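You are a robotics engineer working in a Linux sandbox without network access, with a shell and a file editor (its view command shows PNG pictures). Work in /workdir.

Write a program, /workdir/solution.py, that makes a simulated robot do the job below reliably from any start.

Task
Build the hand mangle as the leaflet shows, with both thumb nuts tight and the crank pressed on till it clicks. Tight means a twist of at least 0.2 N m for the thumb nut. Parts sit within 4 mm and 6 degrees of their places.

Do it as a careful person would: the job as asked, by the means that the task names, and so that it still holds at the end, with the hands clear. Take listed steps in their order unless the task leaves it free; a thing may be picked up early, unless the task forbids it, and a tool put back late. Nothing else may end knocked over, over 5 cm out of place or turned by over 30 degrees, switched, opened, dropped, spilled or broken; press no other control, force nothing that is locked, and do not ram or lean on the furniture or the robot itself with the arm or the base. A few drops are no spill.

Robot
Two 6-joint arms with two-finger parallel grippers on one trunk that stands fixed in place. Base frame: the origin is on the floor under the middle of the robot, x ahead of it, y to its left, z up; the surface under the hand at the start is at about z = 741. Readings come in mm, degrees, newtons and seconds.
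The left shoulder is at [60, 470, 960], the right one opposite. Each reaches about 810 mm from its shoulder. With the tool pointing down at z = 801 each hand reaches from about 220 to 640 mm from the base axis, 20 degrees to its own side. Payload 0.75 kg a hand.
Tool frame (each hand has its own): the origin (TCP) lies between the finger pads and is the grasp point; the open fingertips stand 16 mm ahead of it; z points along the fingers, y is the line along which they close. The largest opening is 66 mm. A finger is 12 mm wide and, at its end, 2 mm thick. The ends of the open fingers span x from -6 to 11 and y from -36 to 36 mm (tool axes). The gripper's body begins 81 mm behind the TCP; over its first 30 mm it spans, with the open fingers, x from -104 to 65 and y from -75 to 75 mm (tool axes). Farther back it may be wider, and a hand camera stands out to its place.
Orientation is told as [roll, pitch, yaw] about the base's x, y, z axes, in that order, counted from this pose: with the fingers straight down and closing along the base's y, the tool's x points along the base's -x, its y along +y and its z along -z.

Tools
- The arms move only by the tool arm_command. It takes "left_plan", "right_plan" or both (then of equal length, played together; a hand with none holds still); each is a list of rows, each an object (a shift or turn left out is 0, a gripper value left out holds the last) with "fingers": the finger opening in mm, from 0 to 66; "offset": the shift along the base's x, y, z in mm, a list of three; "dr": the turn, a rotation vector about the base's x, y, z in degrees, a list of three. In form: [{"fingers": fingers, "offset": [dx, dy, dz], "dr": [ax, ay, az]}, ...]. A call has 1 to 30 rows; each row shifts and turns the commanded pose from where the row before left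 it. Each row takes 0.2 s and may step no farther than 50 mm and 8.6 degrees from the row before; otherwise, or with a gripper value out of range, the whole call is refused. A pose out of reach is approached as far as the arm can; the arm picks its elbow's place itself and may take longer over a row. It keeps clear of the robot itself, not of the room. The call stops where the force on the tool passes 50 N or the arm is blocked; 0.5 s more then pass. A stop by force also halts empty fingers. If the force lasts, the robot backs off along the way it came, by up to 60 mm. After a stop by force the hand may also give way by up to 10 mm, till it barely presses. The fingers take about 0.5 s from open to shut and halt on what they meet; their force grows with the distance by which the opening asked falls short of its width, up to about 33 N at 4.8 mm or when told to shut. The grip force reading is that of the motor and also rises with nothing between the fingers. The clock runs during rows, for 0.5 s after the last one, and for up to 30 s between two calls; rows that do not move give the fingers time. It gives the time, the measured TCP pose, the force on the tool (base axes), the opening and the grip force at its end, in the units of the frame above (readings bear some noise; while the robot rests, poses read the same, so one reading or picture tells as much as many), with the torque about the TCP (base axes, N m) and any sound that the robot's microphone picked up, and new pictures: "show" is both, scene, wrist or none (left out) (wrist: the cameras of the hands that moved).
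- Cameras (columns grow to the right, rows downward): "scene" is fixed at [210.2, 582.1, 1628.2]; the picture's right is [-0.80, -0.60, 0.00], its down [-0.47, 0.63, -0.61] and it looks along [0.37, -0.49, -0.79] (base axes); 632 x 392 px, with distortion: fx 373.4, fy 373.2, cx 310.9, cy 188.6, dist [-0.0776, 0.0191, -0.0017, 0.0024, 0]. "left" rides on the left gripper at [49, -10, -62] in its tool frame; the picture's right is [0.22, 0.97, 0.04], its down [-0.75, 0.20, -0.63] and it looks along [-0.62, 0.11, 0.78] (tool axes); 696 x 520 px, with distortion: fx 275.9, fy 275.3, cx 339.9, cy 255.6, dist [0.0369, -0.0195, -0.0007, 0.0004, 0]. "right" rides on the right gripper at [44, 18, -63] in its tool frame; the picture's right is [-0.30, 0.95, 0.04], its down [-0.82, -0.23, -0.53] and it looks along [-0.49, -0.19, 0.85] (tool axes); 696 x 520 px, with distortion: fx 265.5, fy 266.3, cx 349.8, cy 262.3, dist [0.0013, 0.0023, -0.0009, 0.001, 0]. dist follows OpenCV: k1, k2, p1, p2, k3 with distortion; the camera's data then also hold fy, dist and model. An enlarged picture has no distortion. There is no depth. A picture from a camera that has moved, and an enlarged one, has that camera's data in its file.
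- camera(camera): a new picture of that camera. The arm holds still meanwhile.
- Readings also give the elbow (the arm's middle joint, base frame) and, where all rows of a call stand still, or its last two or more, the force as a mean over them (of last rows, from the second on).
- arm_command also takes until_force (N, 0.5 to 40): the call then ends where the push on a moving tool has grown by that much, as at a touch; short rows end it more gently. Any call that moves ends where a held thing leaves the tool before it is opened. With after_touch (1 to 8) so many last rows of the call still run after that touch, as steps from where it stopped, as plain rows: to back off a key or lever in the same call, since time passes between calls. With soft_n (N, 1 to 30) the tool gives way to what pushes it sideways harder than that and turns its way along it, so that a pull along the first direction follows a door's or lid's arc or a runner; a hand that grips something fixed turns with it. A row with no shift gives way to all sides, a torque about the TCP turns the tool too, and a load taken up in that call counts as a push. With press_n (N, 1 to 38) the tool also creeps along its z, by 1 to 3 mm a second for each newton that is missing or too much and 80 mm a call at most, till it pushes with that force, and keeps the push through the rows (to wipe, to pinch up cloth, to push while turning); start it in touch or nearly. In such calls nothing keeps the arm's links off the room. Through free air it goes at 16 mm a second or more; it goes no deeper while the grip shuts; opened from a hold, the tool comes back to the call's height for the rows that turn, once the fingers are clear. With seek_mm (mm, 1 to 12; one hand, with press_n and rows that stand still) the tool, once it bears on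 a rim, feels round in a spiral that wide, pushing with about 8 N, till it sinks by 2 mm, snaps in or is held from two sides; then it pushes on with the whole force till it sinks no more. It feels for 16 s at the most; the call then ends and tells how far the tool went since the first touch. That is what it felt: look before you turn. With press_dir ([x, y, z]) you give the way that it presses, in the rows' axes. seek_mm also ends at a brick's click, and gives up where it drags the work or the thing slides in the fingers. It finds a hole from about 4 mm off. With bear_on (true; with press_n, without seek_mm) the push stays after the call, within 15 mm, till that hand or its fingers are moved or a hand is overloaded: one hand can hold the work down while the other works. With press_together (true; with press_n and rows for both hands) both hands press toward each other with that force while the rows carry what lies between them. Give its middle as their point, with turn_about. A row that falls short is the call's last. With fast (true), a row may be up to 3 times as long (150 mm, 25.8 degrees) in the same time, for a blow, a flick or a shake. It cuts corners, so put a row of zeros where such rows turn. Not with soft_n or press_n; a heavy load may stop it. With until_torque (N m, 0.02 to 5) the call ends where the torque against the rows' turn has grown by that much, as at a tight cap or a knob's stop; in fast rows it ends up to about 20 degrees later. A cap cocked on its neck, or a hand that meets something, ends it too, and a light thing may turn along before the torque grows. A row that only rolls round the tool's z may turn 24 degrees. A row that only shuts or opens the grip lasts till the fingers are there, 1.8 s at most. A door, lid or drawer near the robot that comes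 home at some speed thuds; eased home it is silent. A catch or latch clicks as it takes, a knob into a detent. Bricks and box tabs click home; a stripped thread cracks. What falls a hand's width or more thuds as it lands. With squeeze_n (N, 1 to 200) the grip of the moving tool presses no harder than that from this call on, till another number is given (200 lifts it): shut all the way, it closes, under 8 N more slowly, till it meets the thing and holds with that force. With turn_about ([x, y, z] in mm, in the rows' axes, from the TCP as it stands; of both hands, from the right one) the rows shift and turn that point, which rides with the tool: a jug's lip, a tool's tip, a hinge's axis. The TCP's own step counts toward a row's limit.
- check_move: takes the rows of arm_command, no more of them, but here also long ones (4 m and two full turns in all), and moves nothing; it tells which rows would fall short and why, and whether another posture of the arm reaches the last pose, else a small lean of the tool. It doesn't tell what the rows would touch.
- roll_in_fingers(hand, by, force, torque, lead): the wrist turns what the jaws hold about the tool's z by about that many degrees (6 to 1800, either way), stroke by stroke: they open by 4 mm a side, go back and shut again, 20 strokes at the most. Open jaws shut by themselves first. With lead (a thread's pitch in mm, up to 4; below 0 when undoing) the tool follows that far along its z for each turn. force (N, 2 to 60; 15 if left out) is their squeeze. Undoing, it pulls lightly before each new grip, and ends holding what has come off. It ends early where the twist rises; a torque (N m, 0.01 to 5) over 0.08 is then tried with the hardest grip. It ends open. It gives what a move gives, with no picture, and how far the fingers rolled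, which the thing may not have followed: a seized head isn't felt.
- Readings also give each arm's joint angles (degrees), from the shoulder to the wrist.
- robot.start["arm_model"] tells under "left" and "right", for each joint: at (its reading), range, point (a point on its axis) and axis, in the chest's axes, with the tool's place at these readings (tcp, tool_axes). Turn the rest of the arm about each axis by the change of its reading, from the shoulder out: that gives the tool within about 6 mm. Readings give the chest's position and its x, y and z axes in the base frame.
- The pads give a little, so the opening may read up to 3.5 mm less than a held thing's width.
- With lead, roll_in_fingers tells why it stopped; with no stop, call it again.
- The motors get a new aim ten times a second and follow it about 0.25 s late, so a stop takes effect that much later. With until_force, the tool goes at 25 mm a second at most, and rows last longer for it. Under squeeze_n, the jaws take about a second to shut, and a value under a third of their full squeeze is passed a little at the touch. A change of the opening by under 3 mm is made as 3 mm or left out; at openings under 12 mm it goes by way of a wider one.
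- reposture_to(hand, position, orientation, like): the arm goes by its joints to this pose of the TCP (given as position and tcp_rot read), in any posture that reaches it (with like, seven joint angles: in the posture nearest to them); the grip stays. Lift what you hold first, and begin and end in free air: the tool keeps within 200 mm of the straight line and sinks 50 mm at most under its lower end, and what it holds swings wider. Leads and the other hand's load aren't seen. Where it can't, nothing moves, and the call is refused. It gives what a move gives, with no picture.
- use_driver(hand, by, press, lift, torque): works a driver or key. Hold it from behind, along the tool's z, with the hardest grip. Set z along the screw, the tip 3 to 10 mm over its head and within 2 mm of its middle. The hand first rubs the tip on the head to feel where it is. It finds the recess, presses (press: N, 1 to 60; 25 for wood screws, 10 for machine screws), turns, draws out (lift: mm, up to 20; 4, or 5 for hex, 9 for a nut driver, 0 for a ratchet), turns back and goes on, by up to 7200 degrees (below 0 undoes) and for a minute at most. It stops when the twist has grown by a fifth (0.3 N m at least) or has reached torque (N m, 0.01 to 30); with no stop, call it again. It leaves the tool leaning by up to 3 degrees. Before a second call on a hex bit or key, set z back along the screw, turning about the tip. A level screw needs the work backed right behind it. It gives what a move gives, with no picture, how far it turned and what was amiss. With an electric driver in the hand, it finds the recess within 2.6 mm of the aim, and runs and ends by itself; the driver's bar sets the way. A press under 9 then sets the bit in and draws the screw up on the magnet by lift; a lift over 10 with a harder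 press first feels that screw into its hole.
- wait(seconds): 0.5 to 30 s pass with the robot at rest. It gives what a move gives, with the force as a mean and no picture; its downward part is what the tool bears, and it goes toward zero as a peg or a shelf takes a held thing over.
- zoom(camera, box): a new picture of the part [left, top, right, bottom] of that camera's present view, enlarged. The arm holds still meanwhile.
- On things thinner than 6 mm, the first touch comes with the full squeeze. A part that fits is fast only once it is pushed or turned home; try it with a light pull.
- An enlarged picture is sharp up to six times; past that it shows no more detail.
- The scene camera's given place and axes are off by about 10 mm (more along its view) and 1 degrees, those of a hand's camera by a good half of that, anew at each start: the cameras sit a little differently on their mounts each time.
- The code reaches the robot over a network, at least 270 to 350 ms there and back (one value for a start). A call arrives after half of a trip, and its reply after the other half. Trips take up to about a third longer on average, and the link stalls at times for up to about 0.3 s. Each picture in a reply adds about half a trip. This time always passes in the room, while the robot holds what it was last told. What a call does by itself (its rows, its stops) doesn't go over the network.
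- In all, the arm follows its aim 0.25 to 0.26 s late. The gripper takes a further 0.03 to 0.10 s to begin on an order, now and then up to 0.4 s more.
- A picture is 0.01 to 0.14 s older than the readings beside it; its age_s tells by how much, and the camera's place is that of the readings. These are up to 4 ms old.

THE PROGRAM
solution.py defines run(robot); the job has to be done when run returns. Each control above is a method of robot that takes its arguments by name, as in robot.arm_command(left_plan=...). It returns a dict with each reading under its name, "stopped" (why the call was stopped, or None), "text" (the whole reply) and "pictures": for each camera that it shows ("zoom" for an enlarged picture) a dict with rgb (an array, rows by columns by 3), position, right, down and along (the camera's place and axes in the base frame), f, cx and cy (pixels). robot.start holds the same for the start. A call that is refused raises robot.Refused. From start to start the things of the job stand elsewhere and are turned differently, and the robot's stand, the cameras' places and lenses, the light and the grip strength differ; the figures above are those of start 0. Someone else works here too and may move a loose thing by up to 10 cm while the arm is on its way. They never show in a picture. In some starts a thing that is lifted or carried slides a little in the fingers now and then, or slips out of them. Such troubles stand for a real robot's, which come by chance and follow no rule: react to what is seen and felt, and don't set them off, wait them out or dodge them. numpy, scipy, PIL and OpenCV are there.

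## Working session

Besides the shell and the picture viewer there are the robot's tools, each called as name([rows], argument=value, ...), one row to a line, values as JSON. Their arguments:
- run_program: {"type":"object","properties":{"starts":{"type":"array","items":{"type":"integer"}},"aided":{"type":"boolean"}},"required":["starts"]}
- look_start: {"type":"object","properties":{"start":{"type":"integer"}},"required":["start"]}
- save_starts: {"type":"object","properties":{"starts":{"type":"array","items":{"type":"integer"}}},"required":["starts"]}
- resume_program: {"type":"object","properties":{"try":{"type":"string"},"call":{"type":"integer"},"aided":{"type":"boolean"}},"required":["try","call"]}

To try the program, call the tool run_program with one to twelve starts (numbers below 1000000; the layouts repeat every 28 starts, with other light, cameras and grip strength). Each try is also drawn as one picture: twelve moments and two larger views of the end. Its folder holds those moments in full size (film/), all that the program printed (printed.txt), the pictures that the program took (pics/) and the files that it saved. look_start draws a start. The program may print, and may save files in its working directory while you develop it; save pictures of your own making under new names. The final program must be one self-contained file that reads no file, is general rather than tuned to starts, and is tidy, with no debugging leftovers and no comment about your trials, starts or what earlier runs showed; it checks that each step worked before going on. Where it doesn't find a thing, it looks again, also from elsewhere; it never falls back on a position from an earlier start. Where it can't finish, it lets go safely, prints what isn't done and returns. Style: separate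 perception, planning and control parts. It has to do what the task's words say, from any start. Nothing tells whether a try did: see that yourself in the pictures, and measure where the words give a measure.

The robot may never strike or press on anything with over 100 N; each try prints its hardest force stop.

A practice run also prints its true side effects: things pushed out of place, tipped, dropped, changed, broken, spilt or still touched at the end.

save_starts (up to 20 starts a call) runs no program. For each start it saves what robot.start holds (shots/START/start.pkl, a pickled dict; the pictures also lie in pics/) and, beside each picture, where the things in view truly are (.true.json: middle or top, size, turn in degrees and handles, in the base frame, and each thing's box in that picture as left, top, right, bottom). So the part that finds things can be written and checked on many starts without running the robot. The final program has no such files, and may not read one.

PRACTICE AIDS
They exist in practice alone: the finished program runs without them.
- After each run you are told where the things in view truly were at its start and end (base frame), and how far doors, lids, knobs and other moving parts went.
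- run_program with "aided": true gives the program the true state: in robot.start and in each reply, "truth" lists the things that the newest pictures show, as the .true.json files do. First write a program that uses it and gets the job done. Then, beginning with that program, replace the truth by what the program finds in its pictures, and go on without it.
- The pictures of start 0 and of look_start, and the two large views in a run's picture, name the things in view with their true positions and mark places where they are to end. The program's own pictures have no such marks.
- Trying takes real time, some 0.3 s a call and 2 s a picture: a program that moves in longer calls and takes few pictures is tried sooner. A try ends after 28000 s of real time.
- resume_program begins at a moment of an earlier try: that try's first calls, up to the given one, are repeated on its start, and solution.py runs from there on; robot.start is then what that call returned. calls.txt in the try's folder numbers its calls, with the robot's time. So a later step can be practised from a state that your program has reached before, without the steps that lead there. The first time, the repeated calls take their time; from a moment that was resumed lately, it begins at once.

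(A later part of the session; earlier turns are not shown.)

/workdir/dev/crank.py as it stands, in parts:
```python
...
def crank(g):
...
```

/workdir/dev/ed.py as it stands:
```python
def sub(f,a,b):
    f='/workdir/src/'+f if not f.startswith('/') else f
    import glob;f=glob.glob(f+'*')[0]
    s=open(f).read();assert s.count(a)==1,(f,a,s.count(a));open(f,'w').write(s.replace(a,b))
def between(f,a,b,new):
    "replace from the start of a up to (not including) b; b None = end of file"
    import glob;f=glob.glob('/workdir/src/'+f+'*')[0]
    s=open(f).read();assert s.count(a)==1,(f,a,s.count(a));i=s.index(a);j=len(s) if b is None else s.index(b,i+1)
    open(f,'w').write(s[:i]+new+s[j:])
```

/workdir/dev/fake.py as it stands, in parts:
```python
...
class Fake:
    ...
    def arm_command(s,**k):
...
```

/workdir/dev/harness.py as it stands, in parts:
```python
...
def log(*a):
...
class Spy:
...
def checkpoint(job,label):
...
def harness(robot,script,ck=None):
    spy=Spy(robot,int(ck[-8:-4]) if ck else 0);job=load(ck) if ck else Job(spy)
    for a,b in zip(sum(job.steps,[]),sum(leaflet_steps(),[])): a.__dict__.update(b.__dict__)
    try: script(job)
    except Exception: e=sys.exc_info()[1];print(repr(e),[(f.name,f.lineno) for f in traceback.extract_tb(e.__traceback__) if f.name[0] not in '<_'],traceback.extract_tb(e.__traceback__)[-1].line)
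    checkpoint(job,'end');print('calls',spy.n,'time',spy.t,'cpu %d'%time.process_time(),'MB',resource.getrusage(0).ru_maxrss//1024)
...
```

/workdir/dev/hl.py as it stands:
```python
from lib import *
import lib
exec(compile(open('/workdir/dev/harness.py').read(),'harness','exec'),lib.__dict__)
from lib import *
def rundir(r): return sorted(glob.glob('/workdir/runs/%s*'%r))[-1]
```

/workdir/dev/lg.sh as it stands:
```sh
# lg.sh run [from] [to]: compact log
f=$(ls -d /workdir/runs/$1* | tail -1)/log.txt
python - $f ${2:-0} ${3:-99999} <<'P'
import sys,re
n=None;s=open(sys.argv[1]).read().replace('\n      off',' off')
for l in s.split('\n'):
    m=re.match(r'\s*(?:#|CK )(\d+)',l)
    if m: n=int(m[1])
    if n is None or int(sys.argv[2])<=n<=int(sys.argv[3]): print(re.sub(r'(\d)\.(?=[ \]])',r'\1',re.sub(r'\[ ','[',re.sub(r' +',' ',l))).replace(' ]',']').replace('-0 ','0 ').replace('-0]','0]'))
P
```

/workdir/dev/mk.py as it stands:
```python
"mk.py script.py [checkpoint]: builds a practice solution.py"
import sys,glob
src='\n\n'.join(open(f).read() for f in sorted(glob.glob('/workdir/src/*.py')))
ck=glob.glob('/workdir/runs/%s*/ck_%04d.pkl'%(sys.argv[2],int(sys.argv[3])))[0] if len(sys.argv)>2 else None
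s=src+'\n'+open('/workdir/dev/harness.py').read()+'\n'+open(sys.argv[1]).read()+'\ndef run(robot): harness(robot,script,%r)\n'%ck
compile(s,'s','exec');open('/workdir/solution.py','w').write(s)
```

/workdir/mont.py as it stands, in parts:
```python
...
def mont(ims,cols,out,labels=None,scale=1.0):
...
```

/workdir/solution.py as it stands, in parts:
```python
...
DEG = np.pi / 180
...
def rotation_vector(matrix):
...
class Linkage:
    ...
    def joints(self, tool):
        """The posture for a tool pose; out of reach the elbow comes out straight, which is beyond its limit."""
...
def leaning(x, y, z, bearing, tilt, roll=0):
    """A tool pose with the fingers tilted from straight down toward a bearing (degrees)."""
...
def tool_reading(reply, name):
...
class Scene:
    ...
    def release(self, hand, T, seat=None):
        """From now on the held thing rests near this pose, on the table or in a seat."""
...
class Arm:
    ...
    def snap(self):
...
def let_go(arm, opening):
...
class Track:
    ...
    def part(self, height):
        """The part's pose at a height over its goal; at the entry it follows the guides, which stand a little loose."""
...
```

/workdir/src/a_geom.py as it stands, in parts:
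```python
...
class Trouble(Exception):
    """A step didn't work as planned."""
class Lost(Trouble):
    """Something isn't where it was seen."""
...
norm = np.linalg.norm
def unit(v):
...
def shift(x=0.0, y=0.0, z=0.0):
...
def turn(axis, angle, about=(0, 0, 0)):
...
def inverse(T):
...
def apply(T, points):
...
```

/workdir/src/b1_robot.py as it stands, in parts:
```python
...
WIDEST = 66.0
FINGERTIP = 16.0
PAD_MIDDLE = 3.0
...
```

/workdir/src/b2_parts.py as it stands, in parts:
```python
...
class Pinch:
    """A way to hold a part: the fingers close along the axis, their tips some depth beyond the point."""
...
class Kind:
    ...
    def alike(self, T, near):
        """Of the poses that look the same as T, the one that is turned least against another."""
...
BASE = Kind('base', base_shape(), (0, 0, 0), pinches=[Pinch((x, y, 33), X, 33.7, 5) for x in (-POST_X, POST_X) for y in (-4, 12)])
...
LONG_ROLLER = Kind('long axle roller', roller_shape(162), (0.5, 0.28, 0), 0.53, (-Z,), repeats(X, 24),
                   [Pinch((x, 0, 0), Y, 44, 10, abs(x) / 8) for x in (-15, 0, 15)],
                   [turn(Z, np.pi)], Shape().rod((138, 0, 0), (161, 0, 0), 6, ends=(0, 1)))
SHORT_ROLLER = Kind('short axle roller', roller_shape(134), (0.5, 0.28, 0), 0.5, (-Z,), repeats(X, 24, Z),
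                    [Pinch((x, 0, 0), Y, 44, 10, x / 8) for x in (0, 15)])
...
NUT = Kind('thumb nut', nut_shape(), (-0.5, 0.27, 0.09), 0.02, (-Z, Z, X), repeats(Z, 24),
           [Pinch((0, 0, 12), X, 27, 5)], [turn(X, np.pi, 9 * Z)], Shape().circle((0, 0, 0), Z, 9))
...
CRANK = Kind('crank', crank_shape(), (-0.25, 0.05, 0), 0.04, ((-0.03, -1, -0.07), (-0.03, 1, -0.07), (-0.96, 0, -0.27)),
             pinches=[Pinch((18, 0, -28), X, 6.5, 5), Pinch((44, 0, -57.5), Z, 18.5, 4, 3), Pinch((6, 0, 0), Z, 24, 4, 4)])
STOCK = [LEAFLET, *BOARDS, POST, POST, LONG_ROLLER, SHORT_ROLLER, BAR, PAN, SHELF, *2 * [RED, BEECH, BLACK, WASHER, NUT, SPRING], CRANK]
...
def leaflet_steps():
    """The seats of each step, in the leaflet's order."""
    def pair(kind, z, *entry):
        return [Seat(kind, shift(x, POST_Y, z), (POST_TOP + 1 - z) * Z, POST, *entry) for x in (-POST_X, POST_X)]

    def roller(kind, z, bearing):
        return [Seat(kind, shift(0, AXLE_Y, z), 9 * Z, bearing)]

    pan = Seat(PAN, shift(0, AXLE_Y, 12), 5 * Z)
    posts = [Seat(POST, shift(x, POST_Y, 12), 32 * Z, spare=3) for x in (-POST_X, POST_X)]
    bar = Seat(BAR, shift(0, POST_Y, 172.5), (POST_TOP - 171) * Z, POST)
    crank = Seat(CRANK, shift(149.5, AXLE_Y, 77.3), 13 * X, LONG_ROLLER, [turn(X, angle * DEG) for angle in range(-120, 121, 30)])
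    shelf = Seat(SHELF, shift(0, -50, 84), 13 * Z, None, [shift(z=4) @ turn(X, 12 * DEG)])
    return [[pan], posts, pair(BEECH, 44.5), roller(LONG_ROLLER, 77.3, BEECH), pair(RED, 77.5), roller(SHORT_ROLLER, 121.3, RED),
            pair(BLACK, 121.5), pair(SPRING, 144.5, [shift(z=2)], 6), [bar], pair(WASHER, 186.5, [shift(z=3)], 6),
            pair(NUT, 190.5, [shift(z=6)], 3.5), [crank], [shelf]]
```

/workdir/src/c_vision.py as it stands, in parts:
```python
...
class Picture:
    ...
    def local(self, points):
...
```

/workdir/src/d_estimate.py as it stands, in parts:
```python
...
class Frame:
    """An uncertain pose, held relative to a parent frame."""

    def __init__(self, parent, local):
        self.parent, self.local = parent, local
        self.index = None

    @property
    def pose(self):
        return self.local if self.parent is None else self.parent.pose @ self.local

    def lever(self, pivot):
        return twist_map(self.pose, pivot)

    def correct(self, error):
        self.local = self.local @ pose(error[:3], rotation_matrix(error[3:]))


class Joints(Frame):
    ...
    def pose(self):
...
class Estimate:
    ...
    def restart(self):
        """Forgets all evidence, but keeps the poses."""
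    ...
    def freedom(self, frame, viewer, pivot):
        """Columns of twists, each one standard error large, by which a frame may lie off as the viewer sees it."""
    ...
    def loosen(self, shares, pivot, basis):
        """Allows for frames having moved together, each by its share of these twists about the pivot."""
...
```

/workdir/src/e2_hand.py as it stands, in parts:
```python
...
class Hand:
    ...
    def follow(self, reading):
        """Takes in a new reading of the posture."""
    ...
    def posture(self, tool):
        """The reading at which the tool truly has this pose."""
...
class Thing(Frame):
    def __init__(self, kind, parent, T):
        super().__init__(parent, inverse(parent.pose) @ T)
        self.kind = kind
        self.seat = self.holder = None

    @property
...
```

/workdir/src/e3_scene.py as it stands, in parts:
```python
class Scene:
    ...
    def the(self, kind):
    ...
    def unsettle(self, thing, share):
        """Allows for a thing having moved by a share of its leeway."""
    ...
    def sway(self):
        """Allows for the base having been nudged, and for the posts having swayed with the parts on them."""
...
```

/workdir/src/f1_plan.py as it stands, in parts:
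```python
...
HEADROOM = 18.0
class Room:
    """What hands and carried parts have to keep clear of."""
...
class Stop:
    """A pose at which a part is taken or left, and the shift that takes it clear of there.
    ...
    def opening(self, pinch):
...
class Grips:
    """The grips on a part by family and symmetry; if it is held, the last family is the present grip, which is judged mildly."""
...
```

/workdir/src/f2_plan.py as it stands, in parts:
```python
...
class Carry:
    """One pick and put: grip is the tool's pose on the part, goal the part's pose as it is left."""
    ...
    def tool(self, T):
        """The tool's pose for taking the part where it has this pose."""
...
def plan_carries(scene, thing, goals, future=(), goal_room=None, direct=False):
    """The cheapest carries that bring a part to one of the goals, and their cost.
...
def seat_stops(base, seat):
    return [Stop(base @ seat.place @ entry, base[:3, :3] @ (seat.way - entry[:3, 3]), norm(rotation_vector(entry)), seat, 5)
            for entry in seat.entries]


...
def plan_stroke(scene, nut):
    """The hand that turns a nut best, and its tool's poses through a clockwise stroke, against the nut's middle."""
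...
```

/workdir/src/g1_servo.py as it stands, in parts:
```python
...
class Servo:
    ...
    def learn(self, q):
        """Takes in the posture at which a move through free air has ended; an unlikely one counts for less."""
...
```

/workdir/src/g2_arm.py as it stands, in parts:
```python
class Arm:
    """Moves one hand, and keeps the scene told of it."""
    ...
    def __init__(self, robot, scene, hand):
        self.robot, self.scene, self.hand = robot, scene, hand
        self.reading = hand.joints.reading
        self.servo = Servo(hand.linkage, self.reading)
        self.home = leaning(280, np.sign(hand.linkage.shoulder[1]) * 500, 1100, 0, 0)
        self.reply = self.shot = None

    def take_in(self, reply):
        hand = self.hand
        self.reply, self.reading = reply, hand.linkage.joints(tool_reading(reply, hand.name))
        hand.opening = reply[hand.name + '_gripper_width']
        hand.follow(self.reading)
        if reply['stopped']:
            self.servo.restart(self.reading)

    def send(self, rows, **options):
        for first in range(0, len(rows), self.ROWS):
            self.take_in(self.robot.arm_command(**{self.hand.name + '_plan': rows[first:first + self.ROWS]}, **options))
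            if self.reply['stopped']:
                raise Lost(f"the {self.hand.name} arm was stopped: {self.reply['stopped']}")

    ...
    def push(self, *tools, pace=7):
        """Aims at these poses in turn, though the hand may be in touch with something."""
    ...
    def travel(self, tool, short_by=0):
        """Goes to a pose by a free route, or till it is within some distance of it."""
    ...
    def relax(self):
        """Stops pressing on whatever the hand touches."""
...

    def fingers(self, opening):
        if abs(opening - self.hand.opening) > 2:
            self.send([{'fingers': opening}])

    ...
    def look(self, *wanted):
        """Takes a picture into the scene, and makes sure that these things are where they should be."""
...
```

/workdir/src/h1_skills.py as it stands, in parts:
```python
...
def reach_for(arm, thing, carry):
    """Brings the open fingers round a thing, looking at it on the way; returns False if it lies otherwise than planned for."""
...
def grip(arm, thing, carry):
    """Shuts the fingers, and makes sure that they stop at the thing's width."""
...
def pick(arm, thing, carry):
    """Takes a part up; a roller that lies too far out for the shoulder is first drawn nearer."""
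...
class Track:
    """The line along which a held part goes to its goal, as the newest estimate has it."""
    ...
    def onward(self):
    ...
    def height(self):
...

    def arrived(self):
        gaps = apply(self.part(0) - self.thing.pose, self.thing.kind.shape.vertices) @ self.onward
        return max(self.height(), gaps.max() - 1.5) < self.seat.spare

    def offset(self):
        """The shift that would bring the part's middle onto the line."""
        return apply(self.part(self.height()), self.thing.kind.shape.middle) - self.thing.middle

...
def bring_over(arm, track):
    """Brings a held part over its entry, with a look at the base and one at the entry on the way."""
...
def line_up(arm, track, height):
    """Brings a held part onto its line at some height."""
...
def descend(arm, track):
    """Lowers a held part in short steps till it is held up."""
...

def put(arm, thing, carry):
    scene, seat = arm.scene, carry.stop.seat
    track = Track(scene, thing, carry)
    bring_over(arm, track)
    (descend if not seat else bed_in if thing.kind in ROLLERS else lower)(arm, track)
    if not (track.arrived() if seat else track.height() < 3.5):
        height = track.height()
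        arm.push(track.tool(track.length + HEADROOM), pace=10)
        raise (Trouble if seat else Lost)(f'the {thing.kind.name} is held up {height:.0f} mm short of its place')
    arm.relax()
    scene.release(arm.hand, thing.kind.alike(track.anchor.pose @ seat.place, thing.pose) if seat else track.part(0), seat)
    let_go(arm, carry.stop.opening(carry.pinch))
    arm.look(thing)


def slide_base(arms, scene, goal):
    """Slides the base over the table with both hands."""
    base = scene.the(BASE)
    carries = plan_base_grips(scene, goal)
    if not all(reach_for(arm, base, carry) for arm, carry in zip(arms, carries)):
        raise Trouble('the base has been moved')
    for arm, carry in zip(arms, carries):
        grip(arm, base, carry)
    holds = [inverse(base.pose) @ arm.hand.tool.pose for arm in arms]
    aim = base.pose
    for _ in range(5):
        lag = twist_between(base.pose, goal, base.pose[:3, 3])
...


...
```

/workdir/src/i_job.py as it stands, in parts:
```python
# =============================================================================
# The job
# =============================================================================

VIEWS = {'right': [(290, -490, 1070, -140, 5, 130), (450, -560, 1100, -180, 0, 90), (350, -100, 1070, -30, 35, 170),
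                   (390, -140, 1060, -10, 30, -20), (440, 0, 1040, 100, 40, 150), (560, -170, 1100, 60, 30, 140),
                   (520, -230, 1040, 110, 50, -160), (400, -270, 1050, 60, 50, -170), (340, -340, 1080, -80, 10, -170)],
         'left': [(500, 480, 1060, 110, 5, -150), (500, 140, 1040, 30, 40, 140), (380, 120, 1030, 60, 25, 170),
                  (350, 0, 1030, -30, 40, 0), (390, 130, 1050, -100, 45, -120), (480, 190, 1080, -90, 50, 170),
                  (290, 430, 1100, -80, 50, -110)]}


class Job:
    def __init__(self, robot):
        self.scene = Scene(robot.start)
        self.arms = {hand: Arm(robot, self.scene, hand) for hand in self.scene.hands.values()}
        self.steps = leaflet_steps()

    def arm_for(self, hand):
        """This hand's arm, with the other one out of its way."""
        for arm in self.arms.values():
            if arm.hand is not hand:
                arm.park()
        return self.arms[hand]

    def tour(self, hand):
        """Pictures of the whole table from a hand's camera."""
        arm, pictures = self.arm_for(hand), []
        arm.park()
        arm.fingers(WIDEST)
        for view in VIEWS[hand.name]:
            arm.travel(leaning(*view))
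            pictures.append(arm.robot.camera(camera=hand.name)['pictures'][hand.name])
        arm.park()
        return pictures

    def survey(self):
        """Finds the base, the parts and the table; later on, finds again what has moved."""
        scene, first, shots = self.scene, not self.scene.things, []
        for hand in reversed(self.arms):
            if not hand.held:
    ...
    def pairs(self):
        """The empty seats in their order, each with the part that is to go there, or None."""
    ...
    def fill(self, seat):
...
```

```bash
cd /workdir/dev && grep -o "{'[a-z ]*'" ../runs/034*/log.txt | sort | uniq -c; grep stopped ../runs/034*/log.txt | tail -1; python - <<'E'
from ed import *
sub('b2','[shift(z=6)], 3.5','[shift(z=7)], 3.5')
between('g2','    def send','    @property','''    def send(self, rows, **until):
        """Plays rows; returns True if they were ended early, which is a trouble unless a condition for it is given."""
        for first in range(0, len(rows), self.ROWS):
            self.take_in(self.robot.arm_command(**{self.hand.name + '_plan': rows[first:first + self.ROWS]}, **until))
            if self.reply['stopped']:
                if until:
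                    return True
                raise Lost(f"the {self.hand.name} arm was stopped: {self.reply['stopped']}")
        return False

''')
open('/workdir/src/h2_fasten.py','w').write('''# =============================================================================
# Control: fastening
# =============================================================================

TIGHT = 0.3


def bears_twist(arm):
    """Turns the held nut on by small steps, and tells whether it then stands against the wanted twist."""
    for _ in range(4):
        arm.send([{'dr': [0, 0, -3]}], until_torque=2 * TIGHT)
        if arm.hand.opening > 20 and arm.reply[arm.hand.name + '_torque'][2] >= TIGHT:
            return True
    return False


def screw_down(arm, nut, stroke):
    """Turns a nut stroke by stroke till it is tight."""
    scene, hand = arm.scene, arm.hand
    arm.fingers(WIDEST)
    scene.sway()
    arm.travel(shift(*nut.middle) @ stroke[0], short_by=50)
    arm.look(nut)
    arm.travel(shift(*nut.middle) @ stroke[0])
    for _ in range(500 // len(stroke)):
        scene.sway()
        scene.estimate.loosen({nut: 1}, nut.middle, freedom(nut.middle, (0, 0, 2)))
        arm.look(nut)
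        arm.push(shift(*nut.middle) @ stroke[0])
        arm.fingers(0)
        if abs(hand.opening - NUT.pinches[0].width) < 3:
            rows = arm.servo.rows(hand.posture(shift(*nut.middle - 1.5 * Z) @ stroke[1:]))
            nut.fast = arm.send(rows, until_torque=TIGHT) and bears_twist(arm)
        arm.fingers(45)
        if nut.fast:
            return
        back = hand.posture(shift(*nut.middle) @ stroke)
        arm.follow(back[norm(back - arm.reading, axis=1).argmin()::-1])
        arm.servo.learn(arm.reading)
    raise Trouble("a thumb nut doesn't get tight")
''')
sub('e2','self.seat = self.holder = None','self.seat = self.holder = None\n        self.fast = False')
open('/workdir/src/i_job.py','a').write('''
    def tighten(self, nut):
        hand, stroke = plan_stroke(self.scene, nut)
        screw_down(self.arm_for(hand), nut, stroke)
''')
E
cat > x3.py <<'E'
def script(job):
    S=job.scene
    for seat,_ in job.pairs()[:2]: job.fill(seat)
    for t in S.things:
        if t.kind is NUT: job.tighten(t);log('TIGHT',t.local[:3,3])
    checkpoint(job,'tight')
    seat,thing=job.pairs()[0]
    plan=lambda: plan_carries(S,thing,seat_stops(S.the(BASE).pose,seat))[0][0]
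    while not thing.holder:
        c=plan();arm=job.arm_for(c.hand);pick(arm,thing,c)
    checkpoint(job,'picked')
    c=plan();tr=Track(S,thing,c);bring_over(arm,tr);line_up(arm,tr,tr.length+4)
    job.tr,job.c=tr,c;checkpoint(job,'lined')
    descend(arm,tr);arm.look(thing);tr.arrived()
E
python mk.py x3.py 031 687
```

```text
      3 {'stopped'
  #793 R6 z962 F1   {'stopped': 'stopped in row 4 (right hand): the held thing left the tool; the commanded pose is now the measured one'} 
```

resume_program(try="031_start2", call=687, aided=true)

```text
start 2: the program ran to its end; ended at 1694 s after 210 calls; force stops 0; side effects: mangle crank is still touched; picture: runs/035_start2/film.png
truly, at the start (base frame, mm): mangle base middle [539.0, -49.0, 789.0], turned -99.0 degrees; drip pan middle [596.0, 171.0, 757.0], turned 175.0 degrees; feed shelf middle [367.0, 31.0, 748.0], turned 154.0 degrees; top bar middle [512.0, 233.0, 754.0], turned 176.0 degrees; long axle roller middle [529.0, 393.0, 769.0], turned 85.0 degrees; short axle roller middle [521.0, 318.0, 769.0], turned 85.0 degrees; square post middle [552.0, -264.0, 844.0], turned 88.0 degrees; beech bearing middle [681.0, -395.0, 757.0], turned -162.0 degrees; red bearing middle [463.0, -319.0, 769.0], turned 58.0 degrees; black bearing middle [469.0, -234.0, 758.0], turned 104.0 degrees; pressure spring middle [360.0, -325.0, 761.0], turned 144.0 degrees; thick washer middle [366.0, -383.0, 757.0], turned -93.0 degrees; square post middle [548.0, -315.0, 844.0], turned 79.0 degrees; beech bearing middle [418.0, -577.0, 757.0], turned 28.0 degrees; red bearing middle [328.0, -127.0, 763.0], turned 148.0 degrees; black bearing middle [398.0, -110.0, 752.0], turned -167.0 degrees
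truly, at the end (base frame, mm): mangle base middle [463.0, -23.0, 789.0], turned -86.0 degrees; drip pan middle [468.0, -23.0, 763.0], turned 94.0 degrees; feed shelf middle [498.0, 495.0, 748.0], turned 179.0 degrees; top bar middle [496.0, -22.0, 921.0], turned 93.0 degrees; long axle roller middle [470.0, -37.0, 818.0], turned -176.0 degrees; short axle roller middle [468.0, -23.0, 863.0], turned 4.0 degrees; square post middle [490.0, 95.0, 851.0], turned -177.0 degrees; beech bearing middle [475.0, 95.0, 802.0], turned -87.0 degrees; red bearing middle [489.0, -139.0, 841.0], turned -86.0 degrees; black bearing middle [489.0, -139.0, 875.0], turned -87.0 degrees; pressure spring middle [502.0, -139.0, 900.0], turned -9.0 degrees; thick washer middle [489.0, 95.0, 930.0], turned 35.0 degrees; square post middle [503.0, -138.0, 851.0], turned 4.0 degrees; beech bearing middle [489.0, -139.0, 802.0], turned -87.0 degrees; red bearing middle [475.0, 95.0, 841.0], turned -87.0 degrees; black bearing middle [475.0, 95.0, 875.0], turned -87.0 degrees
calls 897 time 1693.2 cpu 23 MB 142
```

```bash
cd /workdir/dev && bash lg.sh 035 | grep -E "^(PICK|PUT|CK|TIGHT| seated| arrived| miss)|until" | cut -c1-110;  bash lg.sh 035 | tail -24 | cut -c1-130
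```

```text
CK 687 nut
PICK nut right pinch (0, 0, 12) skew [0 0] lean 51/52 from [408 -389.3 747.8] to [492.4 101 935.7] seat t0
PUT nut right pinch (0, 0, 12) skew [0 0] lean 51/52 from [409.2 -389.3 780.9] to [492.2 101 935.6] seat t1210
 miss 3.1 h 3.3 3.0,-0.5,-0.0
 miss 1.0 h 3.0 0.6,-0.7,0.0
 arrived True h -0.4 [-0.6 0.1 -0.4 -0.7 -1.1 -0.2]
 arrived True h -0.4 [-0.6 0.1 -0.4 -0.7 -1.1 -0.2]
 seated [-1.8 0.7 3.3 0 -0.3 0]
CK 713 nut
PICK nut right pinch (0, 0, 12) skew [0 0] lean 13/14 from [298.3 -424.3 747.9] to [507.7 -132.7 937] seat t12
PUT nut right pinch (0, 0, 12) skew [0 0] lean 13/17 from [297.4 -423.1 783.1] to [507.7 -132.7 937] seat t124
 miss 0.3 h 2.8 -0.1,-0.2,0.0 r0.9
 arrived True h 1.0 [0.5 1.1 1 0.7 0.9 0.4]
 arrived True h 1.0 [0.5 1.1 1 0.7 0.9 0.4]
 seated [0.8 -2.6 3 -7.3 -3.2 0]
 #746 R28 z959 F2 {'until_torque': 0.3} 
 #752 R27 z964 F0 {'until_torque': 0.3} 
 #758 R27 z966 F-3 {'until_torque': 0.3} 
 #764 R27 z958 F-3 {'until_torque': 0.3} 
 #770 R27 z959 F2 {'until_torque': 0.3} 
 #776 R27 z960 F0 {'until_torque': 0.3} 
 #782 R27 z955 F4 {'until_torque': 0.3} 
 #788 R27 z960 F2 {'until_torque': 0.3} 
 #794 R27 z968 F-6 {'until_torque': 0.3} 
 #800 R27 z964 F-5 {'until_torque': 0.3} 
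 #806 R27 z960 F5 {'until_torque': 0.3} {'stopped': 'stopped in row 3 (right hand): the torque grew by the amo
 #807 R1 z962 F0 {'until_torque': 0.6} 
 #808 R1 z961 F2 {'until_torque': 0.6} 
TIGHT [121.1 33.2 193.9]
 #818 L28 z966 F-6 {'until_torque': 0.3} 
 #824 L28 z972 F-2 {'until_torque': 0.3} 
 #830 L28 z959 F11 {'until_torque': 0.3} 
 #836 L28 z967 F6 {'until_torque': 0.3} 
 #842 L28 z971 F2 {'until_torque': 0.3} 
 #848 L29 z962 F6 {'until_torque': 0.3} 
 #854 L28 z964 F4 {'until_torque': 0.3} 
 #860 L28 z965 F11 {'until_torque': 0.3} 
 #866 L28 z966 F-3 {'until_torque': 0.3} 
 #872 L29 z967 F-1 {'until_torque': 0.3} {'stopped': 'stopped in row 22 (left hand): the torque grew by the am
 #873 L1 z970 F-5 {'until_torque': 0.6} 
 #874 L1 z970 F-4 {'until_torque': 0.6} 
TIGHT [-114.9 30.3 192.6]
CK 875 tight
PICK crank right pinch (18, 0, -28) skew [0 0] lean 3/37 from [489 -583.1 751.9] to [481.4 -166.2 817.1] seat 
CK 885 picked
 miss 2.7 h 5.2 2.6,0.1,0.4
 miss 0.8 h 2.9 0.8,0.1,-0.0
CK 895 lined
 arrived False h 11.5 [11.5 -0.1 -1.1 -0.6 -0.9 -0.5]
CK 897 end
 #881 crank 75>81/319 
 #882 R4 z761 F3 off -0.1,-0.5,-0.2 r0.8
 #883 R1 z761 F2 w6.3 
 #884 R4 z795 F-6 off 1.1,-1.1,0.7 r1.1
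 #885 crank* 81/260 d0.9,2.3 
CK 885 picked
 #886 R29 z901 F-3 
 #887 crank* 69/253 
 #888 R7 z840 F2 
 #889 base 61>62/342 | crank* 80/250 | long 79/148 d0.8,0.4 | short 74/74 d1.0,0.4 | red 75/303 d1.7,6.1 | beech 85/171 d1.8,1.4 |
 #890 R4 z844 F1 
 #891 base 65>68/82 | crank* 80/249 | red 89/108 | beech 82/56 | black 86/168 | spring 75/48 d2.4,1.5
 #892 R6 z842 F1 offR 2.6,-0.7,-0.0
 #893 base 72/79 | crank* 80/249 | short 76/34 d1.1,0.2 | red 87/64 | beech 79/43 | black 94/168 | spring 72/71
 miss 2.7 h 5.2 2.6,0.1,0.4
 #894 R5 z842 F2 offR 0.8,1.2,0.3
 #895 base 78/77 | crank* 79>83/249 | short 72/39 | red 89/74 | beech 68/44 | black 95/174 | spring 72/72
 miss 0.8 h 2.9 0.8,0.1,-0.0
CK 895 lined
 #896 R2 z840 F1 off 1.0,-6.5,-1.2 r1.0
 #897 base 73/77 | crank* 79>80/250 | short 71/41 | red 89/73 | beech 65/44 | black 94/167 | spring 77/73
 arrived False h 11.5 [11.5 -0.1 -1.1 -0.6 -0.9 -0.5]
CK 897 end
```

```bash
cd /workdir/dev && python lk.py 035 881 889 895 897 -2 >/dev/null
```

```text
(no output)
```

View /workdir/m.png

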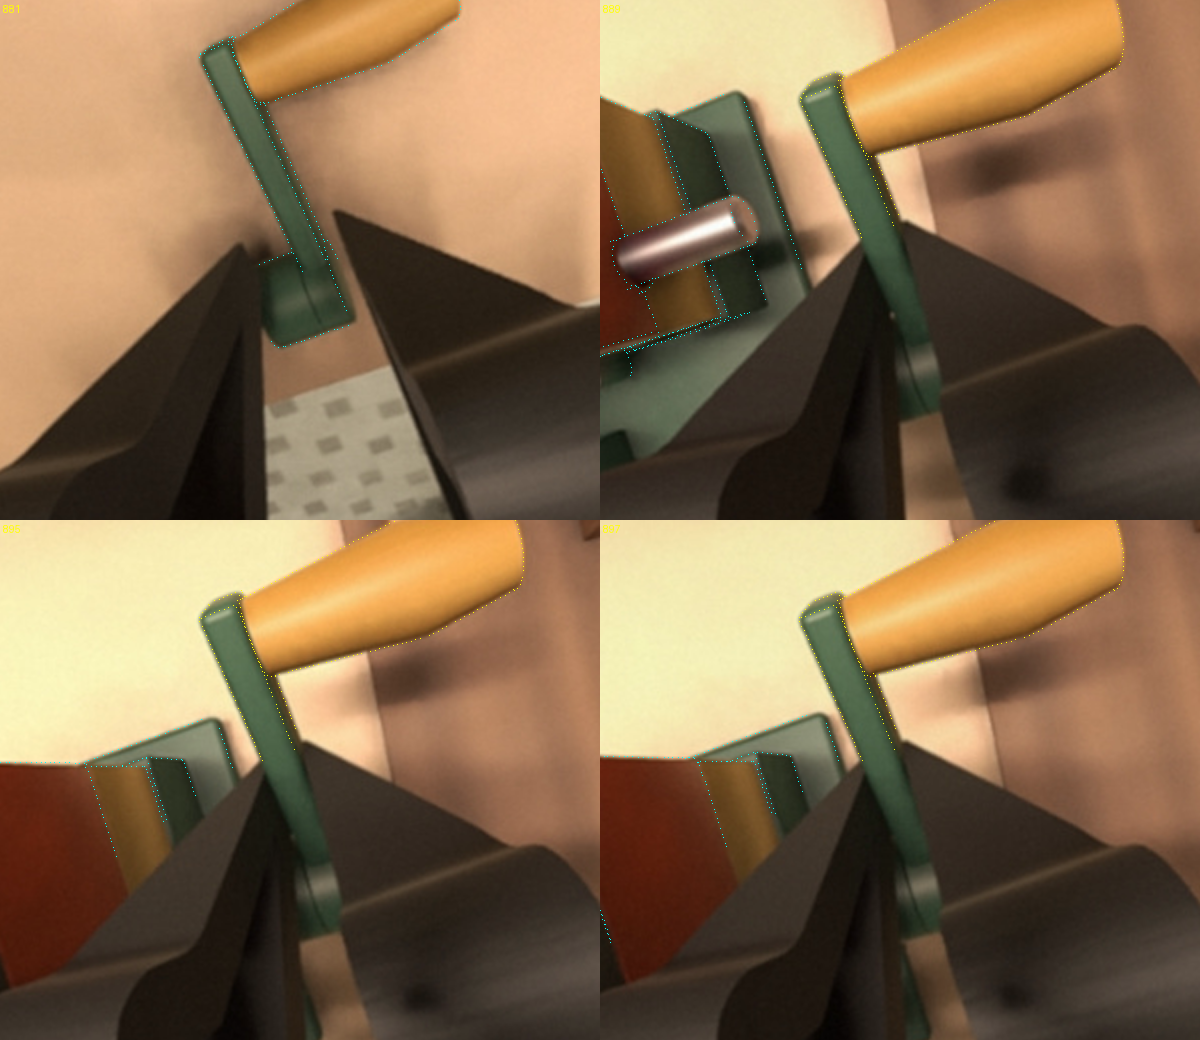

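```bash
cd /workdir/dev && cat > x3.py <<'E'
def script(job):
    S=job.scene;arm=job.arms[S.hands['right']];tr=job.tr;thing=tr.thing
    def go(rows,**k):
        r=arm.robot.arm_command(right_plan=rows,**k);arm.take_in(r);arm.servo.restart(arm.reading)
        log(r['right_ft_force'],r['time_s'],[l for l in r['text'].split('\n') if not l.startswith(('left','right','chest','time'))])
        S.sway();arm.look(thing);tr.arrived();log([x['centre'] for x in Spy.one.truth if x['name'] in('mangle base','long axle roller')]);checkpoint(job,'x')
    d=tr.onward.tolist()
    go([{}]*2,press_n=10,seek_mm=4,press_dir=d)
    go([{}]*8,press_n=15,press_dir=d)
    go([{}]*8,press_n=22,press_dir=d)
E
python mk.py x3.py 035 897
```

```text
(no output)
```

resume_program(try="035_start2", call=897, aided=true)

```text
start 2: the program ran to its end; ended at 1706 s after 6 calls; force stops 0; side effects: mangle crank is still touched; mangle mid0 is still touched; mangle top0 is still touched; picture: runs/036_start2/film.png
truly, at the start (base frame, mm): mangle base middle [539.0, -49.0, 789.0], turned -99.0 degrees; drip pan middle [596.0, 171.0, 757.0], turned 175.0 degrees; feed shelf middle [367.0, 31.0, 748.0], turned 154.0 degrees; top bar middle [512.0, 233.0, 754.0], turned 176.0 degrees; long axle roller middle [529.0, 393.0, 769.0], turned 85.0 degrees; short axle roller middle [521.0, 318.0, 769.0], turned 85.0 degrees; square post middle [552.0, -264.0, 844.0], turned 88.0 degrees; beech bearing middle [681.0, -395.0, 757.0], turned -162.0 degrees; red bearing middle [463.0, -319.0, 769.0], turned 58.0 degrees; black bearing middle [469.0, -234.0, 758.0], turned 104.0 degrees; pressure spring middle [360.0, -325.0, 761.0], turned 144.0 degrees; thick washer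 middle [366.0, -383.0, 757.0], turned -93.0 degrees; square post middle [548.0, -315.0, 844.0], turned 79.0 degrees; beech bearing middle [418.0, -577.0, 757.0], turned 28.0 degrees; red bearing middle [328.0, -127.0, 763.0], turned 148.0 degrees; black bearing middle [398.0, -110.0, 752.0], turned -167.0 degrees
truly, at the end (base frame, mm): mangle base middle [473.0, -10.0, 789.0], turned -84.0 degrees; drip pan middle [477.0, -10.0, 763.0], turned 96.0 degrees; feed shelf middle [498.0, 495.0, 748.0], turned 179.0 degrees; top bar middle [506.0, -2.0, 922.0], turned 96.0 degrees; long axle roller middle [480.0, -19.0, 819.0], turned -174.0 degrees; short axle roller middle [478.0, -4.0, 863.0], turned 6.0 degrees; square post middle [494.0, 112.0, 852.0], turned -174.0 degrees; beech bearing middle [480.0, 111.0, 803.0], turned -87.0 degrees; red bearing middle [505.0, -121.0, 841.0], turned -87.0 degrees; black bearing middle [505.0, -119.0, 875.0], turned -90.0 degrees; pressure spring middle [518.0, -119.0, 901.0], turned -11.0 degrees; thick washer middle [494.0, 115.0, 931.0], turned 38.0 degrees; square post middle [519.0, -120.0, 852.0], turned 5.0 degrees; beech bearing middle [505.0, -123.0, 802.0], turned -85.0 degrees; red bearing middle [480.0, 112.0, 841.0], turned -87.0 degrees; black bearing middle [480.0, 112.0, 875.0], turned -87.0 degrees
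calls 903 time 1705.0 cpu 2 MB 121
```

```bash
cd /workdir/dev && bash lg.sh 036 | cut -c1-400
```

```text
 #898 R2 z839 F3 {'press_n': 10, 'seek_mm': 4, 'press_dir': [-0.06540915577424647, 0.9978435786557991, -0.005462131112339839]} {'stopped': 'stopped in row 2 (right hand): it sank and bears again, or is held from two sides; the commanded pose is now the measured one', 'the right tool went since the first touch': [-1.0, 12.9, -0.8], 'heard': 'snap'} 
[-2.7, -1.1, 2.7] 1697.9 ['the right tool went since the first touch: [-1.0, 12.9, -0.8]', 'heard: snap', 'stopped in row 2 (right hand): it sank and bears again, or is held from two sides; the commanded pose is now the measured one']
 #899 crank* 77>81/251 | short 91/31 | bar 52/25 d1.0,0.6 | red 93/29 | beech 72/36 | black 91/150 | spring 74/87
 arrived True h -2.7 [-2.7 0.4 -2.8 -1.2 -1 -0.6]
[[463.0, -23.0, 789.0], [470.0, -34.0, 818.0]]
CK 899 x
 #900 R8 z839 F6 {'press_n': 15, 'press_dir': [-0.06540915577424647, 0.9978435786557991, -0.005462131112339839]} 
[-14.4, -18.9, 5.8] 1701.6 []
 #901 base 72/61 d2.1,0.4 | crank* 82/259 d0.6,1.3 | bar 55/34 d2.4,0.5 | red 65/53 d3.5,1.2 | beech 78/32 d1.1,1.0 | black 85/142 d1.8,1.7 | spring 76/71
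 arrived True h -4.6 [-4.3 3.3 -4.2 -2.3 -3.2 -0.9]
[[466.0, -22.0, 789.0], [473.0, -32.0, 818.0]]
CK 901 x
 #902 R8 z839 F6 {'press_n': 22, 'press_dir': [-0.06540915577424647, 0.9978435786557991, -0.005462131112339839]} 
[-11.9, -22.6, 5.8] 1705.0 []
 #903 crank* 81/255 d0.6,1.1 | bar 42/52 | red 39/76 | black 46/119 | spring 48/73
 arrived True h -17.6 [-17.1 15.4 -5.7 -2.3 -4 -0.3]
[[473.0, -10.0, 789.0], [480.0, -19.0, 819.0]]
CK 903 x
CK 903 end
```

```bash
cd /workdir/dev && cat > x3.py <<'E'
def script(job):
    S=job.scene;arm=job.arms[S.hands['right']];tr=job.tr;thing=tr.thing
    d=tr.onward
    for k in range(16):
        r=arm.robot.arm_command(right_plan=[{'offset':(2*d).tolist()},{},{},{}]);arm.take_in(r)
        print('h %.1f'%tr.height(),'F %.1f'%(np.array(r['right_mean force'])@d),tr.offset(),r.get('heard'),end=' | ')
        if r.get('heard'): break
E
python mk.py x3.py 035 897
```

```text
(no output)
```

resume_program(try="035_start2", call=897, aided=true)

```text
start 2: the program ran to its end; ended at 1714 s after 12 calls; force stops 0; side effects: mangle crank is still touched; mangle top0 is still touched; picture: runs/037_start2/film.png
truly, at the start (base frame, mm): mangle base middle [539.0, -49.0, 789.0], turned -99.0 degrees; drip pan middle [596.0, 171.0, 757.0], turned 175.0 degrees; feed shelf middle [367.0, 31.0, 748.0], turned 154.0 degrees; top bar middle [512.0, 233.0, 754.0], turned 176.0 degrees; long axle roller middle [529.0, 393.0, 769.0], turned 85.0 degrees; short axle roller middle [521.0, 318.0, 769.0], turned 85.0 degrees; square post middle [552.0, -264.0, 844.0], turned 88.0 degrees; beech bearing middle [681.0, -395.0, 757.0], turned -162.0 degrees; red bearing middle [463.0, -319.0, 769.0], turned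 58.0 degrees; black bearing middle [469.0, -234.0, 758.0], turned 104.0 degrees; pressure spring middle [360.0, -325.0, 761.0], turned 144.0 degrees; thick washer middle [366.0, -383.0, 757.0], turned -93.0 degrees; square post middle [548.0, -315.0, 844.0], turned 79.0 degrees; beech bearing middle [418.0, -577.0, 757.0], turned 28.0 degrees; red bearing middle [328.0, -127.0, 763.0], turned 148.0 degrees; black bearing middle [398.0, -110.0, 752.0], turned -167.0 degrees
truly, at the end (base frame, mm): mangle base middle [463.0, -23.0, 789.0], turned -86.0 degrees; drip pan middle [468.0, -23.0, 763.0], turned 94.0 degrees; feed shelf middle [498.0, 495.0, 748.0], turned 179.0 degrees; top bar middle [496.0, -20.0, 921.0], turned 94.0 degrees; long axle roller middle [470.0, -34.0, 818.0], turned -176.0 degrees; short axle roller middle [469.0, -22.0, 863.0], turned 4.0 degrees; square post middle [489.0, 96.0, 851.0], turned -177.0 degrees; beech bearing middle [475.0, 96.0, 802.0], turned -87.0 degrees; red bearing middle [491.0, -138.0, 841.0], turned -86.0 degrees; black bearing middle [490.0, -138.0, 875.0], turned -87.0 degrees; pressure spring middle [504.0, -137.0, 900.0], turned -10.0 degrees; thick washer middle [489.0, 97.0, 930.0], turned 35.0 degrees; square post middle [504.0, -137.0, 851.0], turned 4.0 degrees; beech bearing middle [491.0, -138.0, 802.0], turned -86.0 degrees; red bearing middle [475.0, 96.0, 841.0], turned -87.0 degrees; black bearing middle [475.0, 96.0, 875.0], turned -87.0 degrees
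h 10.6 F -7.5 [-1.3 -0.1  1.4] None | h 9.6 F -7.9 [-2.  -0.1  2.1] None | h 1.0 F -5.1 [0.1 0.  1.7] None | h 0.4 F -6.0 [-0.5 -0.   1.8] None | h 0.4 F -6.4 [-0.8 -0.   1.8] None | h -1.1 F -7.7 [-1.4 -0.1  2.1] None | h -1.5 F -8.3 [-1.3 -0.1  2.1] None | h -1.6 F -9.8 [-1.7 -0.1  2.2] None | h -1.8 F -9.5 [-1.7 -0.1  2.2] None | h -2.0 F -10.3 [-1.7 -0.1  2.2] None | h -2.5 F -11.5 [-2.  -0.1  2.3] None | h -3.5 F -13.7 [-1.6 -0.1  2.3] snap | calls 909 time 1714.0 cpu 0 MB 92
```

```bash
cd /workdir/dev && cat > x3.py <<'E'
def script(job):
    S=job.scene;arm=job.arms[S.hands['right']];tr=job.tr;thing=tr.thing
    arm.servo.restart(arm.hand.linkage.joints(tool_reading(arm.robot.start,'right')));arm.take_in(arm.robot.start)
    print(rotation_vector(tr.goal)/DEG)
    arm.send([{'offset':[0,-4,0]}])
    S.release(arm.hand,tr.part(0),tr.seat);let_go(arm,14);arm.snap()
    arm.travel(leaning(430,-300,900,70,35,0));arm.snap()
E
python mk.py x3.py 035 897; sed -i "s/def run(robot): harness/def run(robot): harness/" ../solution.py
```

```text
(no output)
```

resume_program(try="037_start2", call=901, aided=true)

```text
start 2: the program ran to its end; ended at 1711 s after 6 calls; force stops 0; side effects: none; picture: runs/038_start2/film.png
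truly, at the start (base frame, mm): mangle base middle [539.0, -49.0, 789.0], turned -99.0 degrees; drip pan middle [596.0, 171.0, 757.0], turned 175.0 degrees; feed shelf middle [367.0, 31.0, 748.0], turned 154.0 degrees; top bar middle [512.0, 233.0, 754.0], turned 176.0 degrees; long axle roller middle [529.0, 393.0, 769.0], turned 85.0 degrees; short axle roller middle [521.0, 318.0, 769.0], turned 85.0 degrees; square post middle [552.0, -264.0, 844.0], turned 88.0 degrees; beech bearing middle [681.0, -395.0, 757.0], turned -162.0 degrees; red bearing middle [463.0, -319.0, 769.0], turned 58.0 degrees; black bearing middle [469.0, -234.0, 758.0], turned 104.0 degrees; pressure spring middle [360.0, -325.0, 761.0], turned 144.0 degrees; thick washer middle [366.0, -383.0, 757.0], turned -93.0 degrees; square post middle [548.0, -315.0, 844.0], turned 79.0 degrees; beech bearing middle [418.0, -577.0, 757.0], turned 28.0 degrees; red bearing middle [328.0, -127.0, 763.0], turned 148.0 degrees; black bearing middle [398.0, -110.0, 752.0], turned -167.0 degrees
truly, at the end (base frame, mm): mangle base middle [463.0, -23.0, 789.0], turned -86.0 degrees; drip pan middle [468.0, -23.0, 763.0], turned 94.0 degrees; feed shelf middle [498.0, 495.0, 748.0], turned 179.0 degrees; top bar middle [496.0, -21.0, 921.0], turned 93.0 degrees; long axle roller middle [470.0, -35.0, 818.0], turned -176.0 degrees; short axle roller middle [469.0, -23.0, 863.0], turned 4.0 degrees; square post middle [490.0, 95.0, 851.0], turned -176.0 degrees; beech bearing middle [475.0, 95.0, 802.0], turned -87.0 degrees; red bearing middle [490.0, -139.0, 841.0], turned -86.0 degrees; black bearing middle [490.0, -138.0, 875.0], turned -87.0 degrees; pressure spring middle [503.0, -138.0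, 900.0], turned -10.0 degrees; thick washer middle [489.0, 96.0, 930.0], turned 35.0 degrees; square post middle [504.0, -138.0, 851.0], turned 4.0 degrees; beech bearing middle [490.0, -138.0, 802.0], turned -87.0 degrees; red bearing middle [475.0, 95.0, 841.0], turned -86.0 degrees; black bearing middle [475.0, 95.0, 875.0], turned -87.0 degrees
[120.  -0.   0.]
calls 903 time 1710.5 cpu 0 MB 100
```

```bash
cd /workdir/dev && ls ../runs/038*/pics | tail -5; python -c "
from lib import *
mont([cv2.imread(f)[...,::-1] for f in sorted(glob.glob('../runs/038*/pics/*right*.png'))[-2:]],2,'../m.png')"
```

```text
984_right.json
984_right.png
986_right.json
986_right.png
```

View /workdir/m.png

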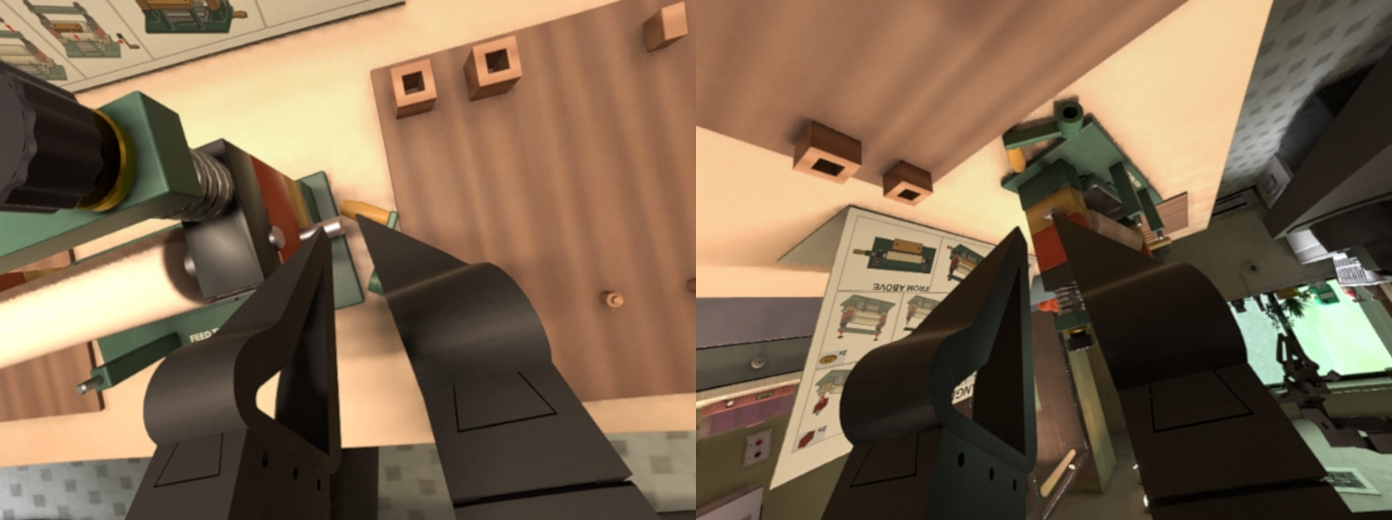

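```bash
cd /workdir/dev && python - <<'E'
from ed import *
sub('b2','[turn(X, angle * DEG) for angle in range(-120, 121, 30)])','[shift(-10) @ turn(X, angle * DEG) for angle in range(-150, 181, 30)])')
sub('b2','''pinches=[Pinch((18, 0, -28), X, 6.5, 5), Pinch((44, 0, -57.5), Z, 18.5, 4, 3), Pinch((6, 0, 0), Z, 24, 4, 4)])''',
'''pinches=[Pinch((18, 0, -28), X, 6.5, 5), Pinch((18, 0, -35), X, 6.5, 5, 1), Pinch((6, 0, 0), Z, 24, 4, 6),
                      *(Pinch((47, 0, -57.5), axis, 19, 5, 14) for axis in (Y, Z, unit(Y + Z), unit(Y - Z)))])''')
sub('f2','norm(rotation_vector(entry)), seat','norm(rotation_vector(entry)) / 2, seat')
open('/workdir/src/f2_plan.py','a').write('''

def swing_of(crank):
    """The angle of the fitted crank against hanging down."""
    return np.arctan2(-crank.local[1, 2], crank.local[2, 2])


def plan_swing(scene, crank):
    """A carry that turns the fitted crank as far toward hanging down as one grip allows, and the angle that is left."""
    grips, room = Grips(scene, crank), Room(scene, crank)
    angles = np.linspace(swing_of(crank), 0, int(abs(swing_of(crank)) / (15 * DEG)) + 2)
    stops = [Stop(crank.pose @ turn(X, angle - angles[0]), crank.pose[:3, 0], seat=crank.seat) for angle in angles]
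    costs = np.cumsum([grips.costs(stop, room)[:, 0] for stop in stops], 0)
    last = np.isfinite(costs.min(1)).sum() - 1
    if last < 1:
        raise Trouble('no hand can turn the crank')
    own = np.nan_to_num(grips.own.ravel(), posinf=0)
    hand, family = divmod((costs[last] / (last + 1) - own).argmin(), len(grips.pinches))
    return Carry(grips.hands[hand], grips.pinches[family], grips.poses[family, 0], stops[0], stops[last], stops[last].pose), angles[last]
''')
sub('g2','''        self.reply = self.shot = None
''','''        self.reply = self.shot = None
        self.clicked = False
''')
sub('g2','''        if reply['stopped']:
            self.servo''','''        self.clicked |= any(sound in str(reply.get('heard')) for sound in ('snap', 'click'))
        if reply['stopped']:
            self.servo''')
sub('g2','''    def fingers(self''','''    def seek(self, direction, force):
        """Feels for a hole with the held part, and pushes it in."""
        self.send([{}, {}], press_n=force, seek_mm=4, press_dir=direction.tolist())
        self.servo.restart(self.reading)

    def fingers(self''')
sub('h1','''def put(arm, thing, carry):''','''def press_on(arm, track):
    """Pushes the crank onto its axle, harder each time, till it clicks."""
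    arm.clicked = False
    for force in (11, 14, 18, 23):
        line_up(arm, track, track.length + 4)
        descend(arm, track)
        if not arm.clicked:
            arm.seek(track.onward, force)
        arm.scene.unsettle(arm.scene.the(BASE), force / 50)
        arm.look(track.thing)
        if arm.clicked:
            track.thing.fast = True
            break


def put(arm, thing, carry):''')
between('h1','def put(','def slide_base','''def put(arm, thing, carry):
    scene, seat = arm.scene, carry.stop.seat
    track = Track(scene, thing, carry)
    bring_over(arm, track)
    ({LONG_ROLLER: bed_in, SHORT_ROLLER: bed_in, CRANK: press_on}.get(thing.kind, lower) if seat else descend)(arm, track)
    if not track.arrived():
        arm.push(track.tool(track.length + HEADROOM), pace=10)
        raise (Trouble if seat else Lost)(f"the {thing.kind.name} doesn't go into its place")
    arm.relax()
    drops = seat and thing.kind not in (NUT, CRANK)
    rest = thing.kind.alike(track.anchor.pose @ seat.place, thing.pose) if drops else thing.pose if seat else track.part(0)
    scene.release(arm.hand, rest, seat)
    let_go(arm, carry.stop.opening(carry.pinch))
    arm.look(thing)


''')
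between('h1','    def arrived','    def offset','''    def arrived(self):
        if not self.seat:
            return self.height() < 3.5
        gaps = apply(self.part(0) - self.thing.pose, self.thing.kind.shape.vertices) @ self.onward
        return self.thing.fast if self.thing.kind is CRANK else max(self.height(), gaps.max() - 1.5) < self.seat.spare

''')
open('/workdir/src/h2_fasten.py','a').write('''

def swing(arm, crank, carry, angle):
    """Turns the fitted crank about its axle to this angle."""
    if not reach_for(arm, crank, carry):
        return
    grip(arm, crank, carry)
    hold = inverse(crank.pose) @ arm.hand.tool.pose
    arm.push(*(crank.pose @ turn(X, step) @ hold for step in np.linspace(0, angle - swing_of(crank), 12)))
    arm.relax()
    before, after = (apply(T, (PAD_MIDDLE, 0, FINGERTIP - carry.pinch.depth))[1:] for T in (hold, inverse(crank.pose) @ arm.hand.tool.pose))
    crank.local = crank.local @ turn(X, np.arctan2(*before) - np.arctan2(*after))
    arm.scene.unsettle(crank, 0.5)
    let_go(arm, carry.stop.opening(carry.pinch))
    arm.look(crank)
''')
open('/workdir/src/i_job.py','a').write('''
    def hang(self, crank):
        for _ in range(5):
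            if abs(swing_of(crank)) < 3.5 * DEG:
                return
            carry, angle = plan_swing(self.scene, crank)
            swing(self.arm_for(carry.hand), crank, carry, angle)
        raise Trouble("the crank doesn't hang down")
''')
sub('/workdir/dev/harness.py','''    try: script(job)''','''    Arm.clicked=Thing.fast=False
    try: script(job)''')
E
cat > x3.py <<'E'
def script(job):
    S=job.scene
    job.fill(job.pairs()[0][0]);checkpoint(job,'on')
    job.hang(S.the(CRANK));log('HANG',swing_of(S.the(CRANK))/DEG)
    job.fill(job.pairs()[0][0])
E
python mk.py x3.py 035 875
```

```text
(no output)
```

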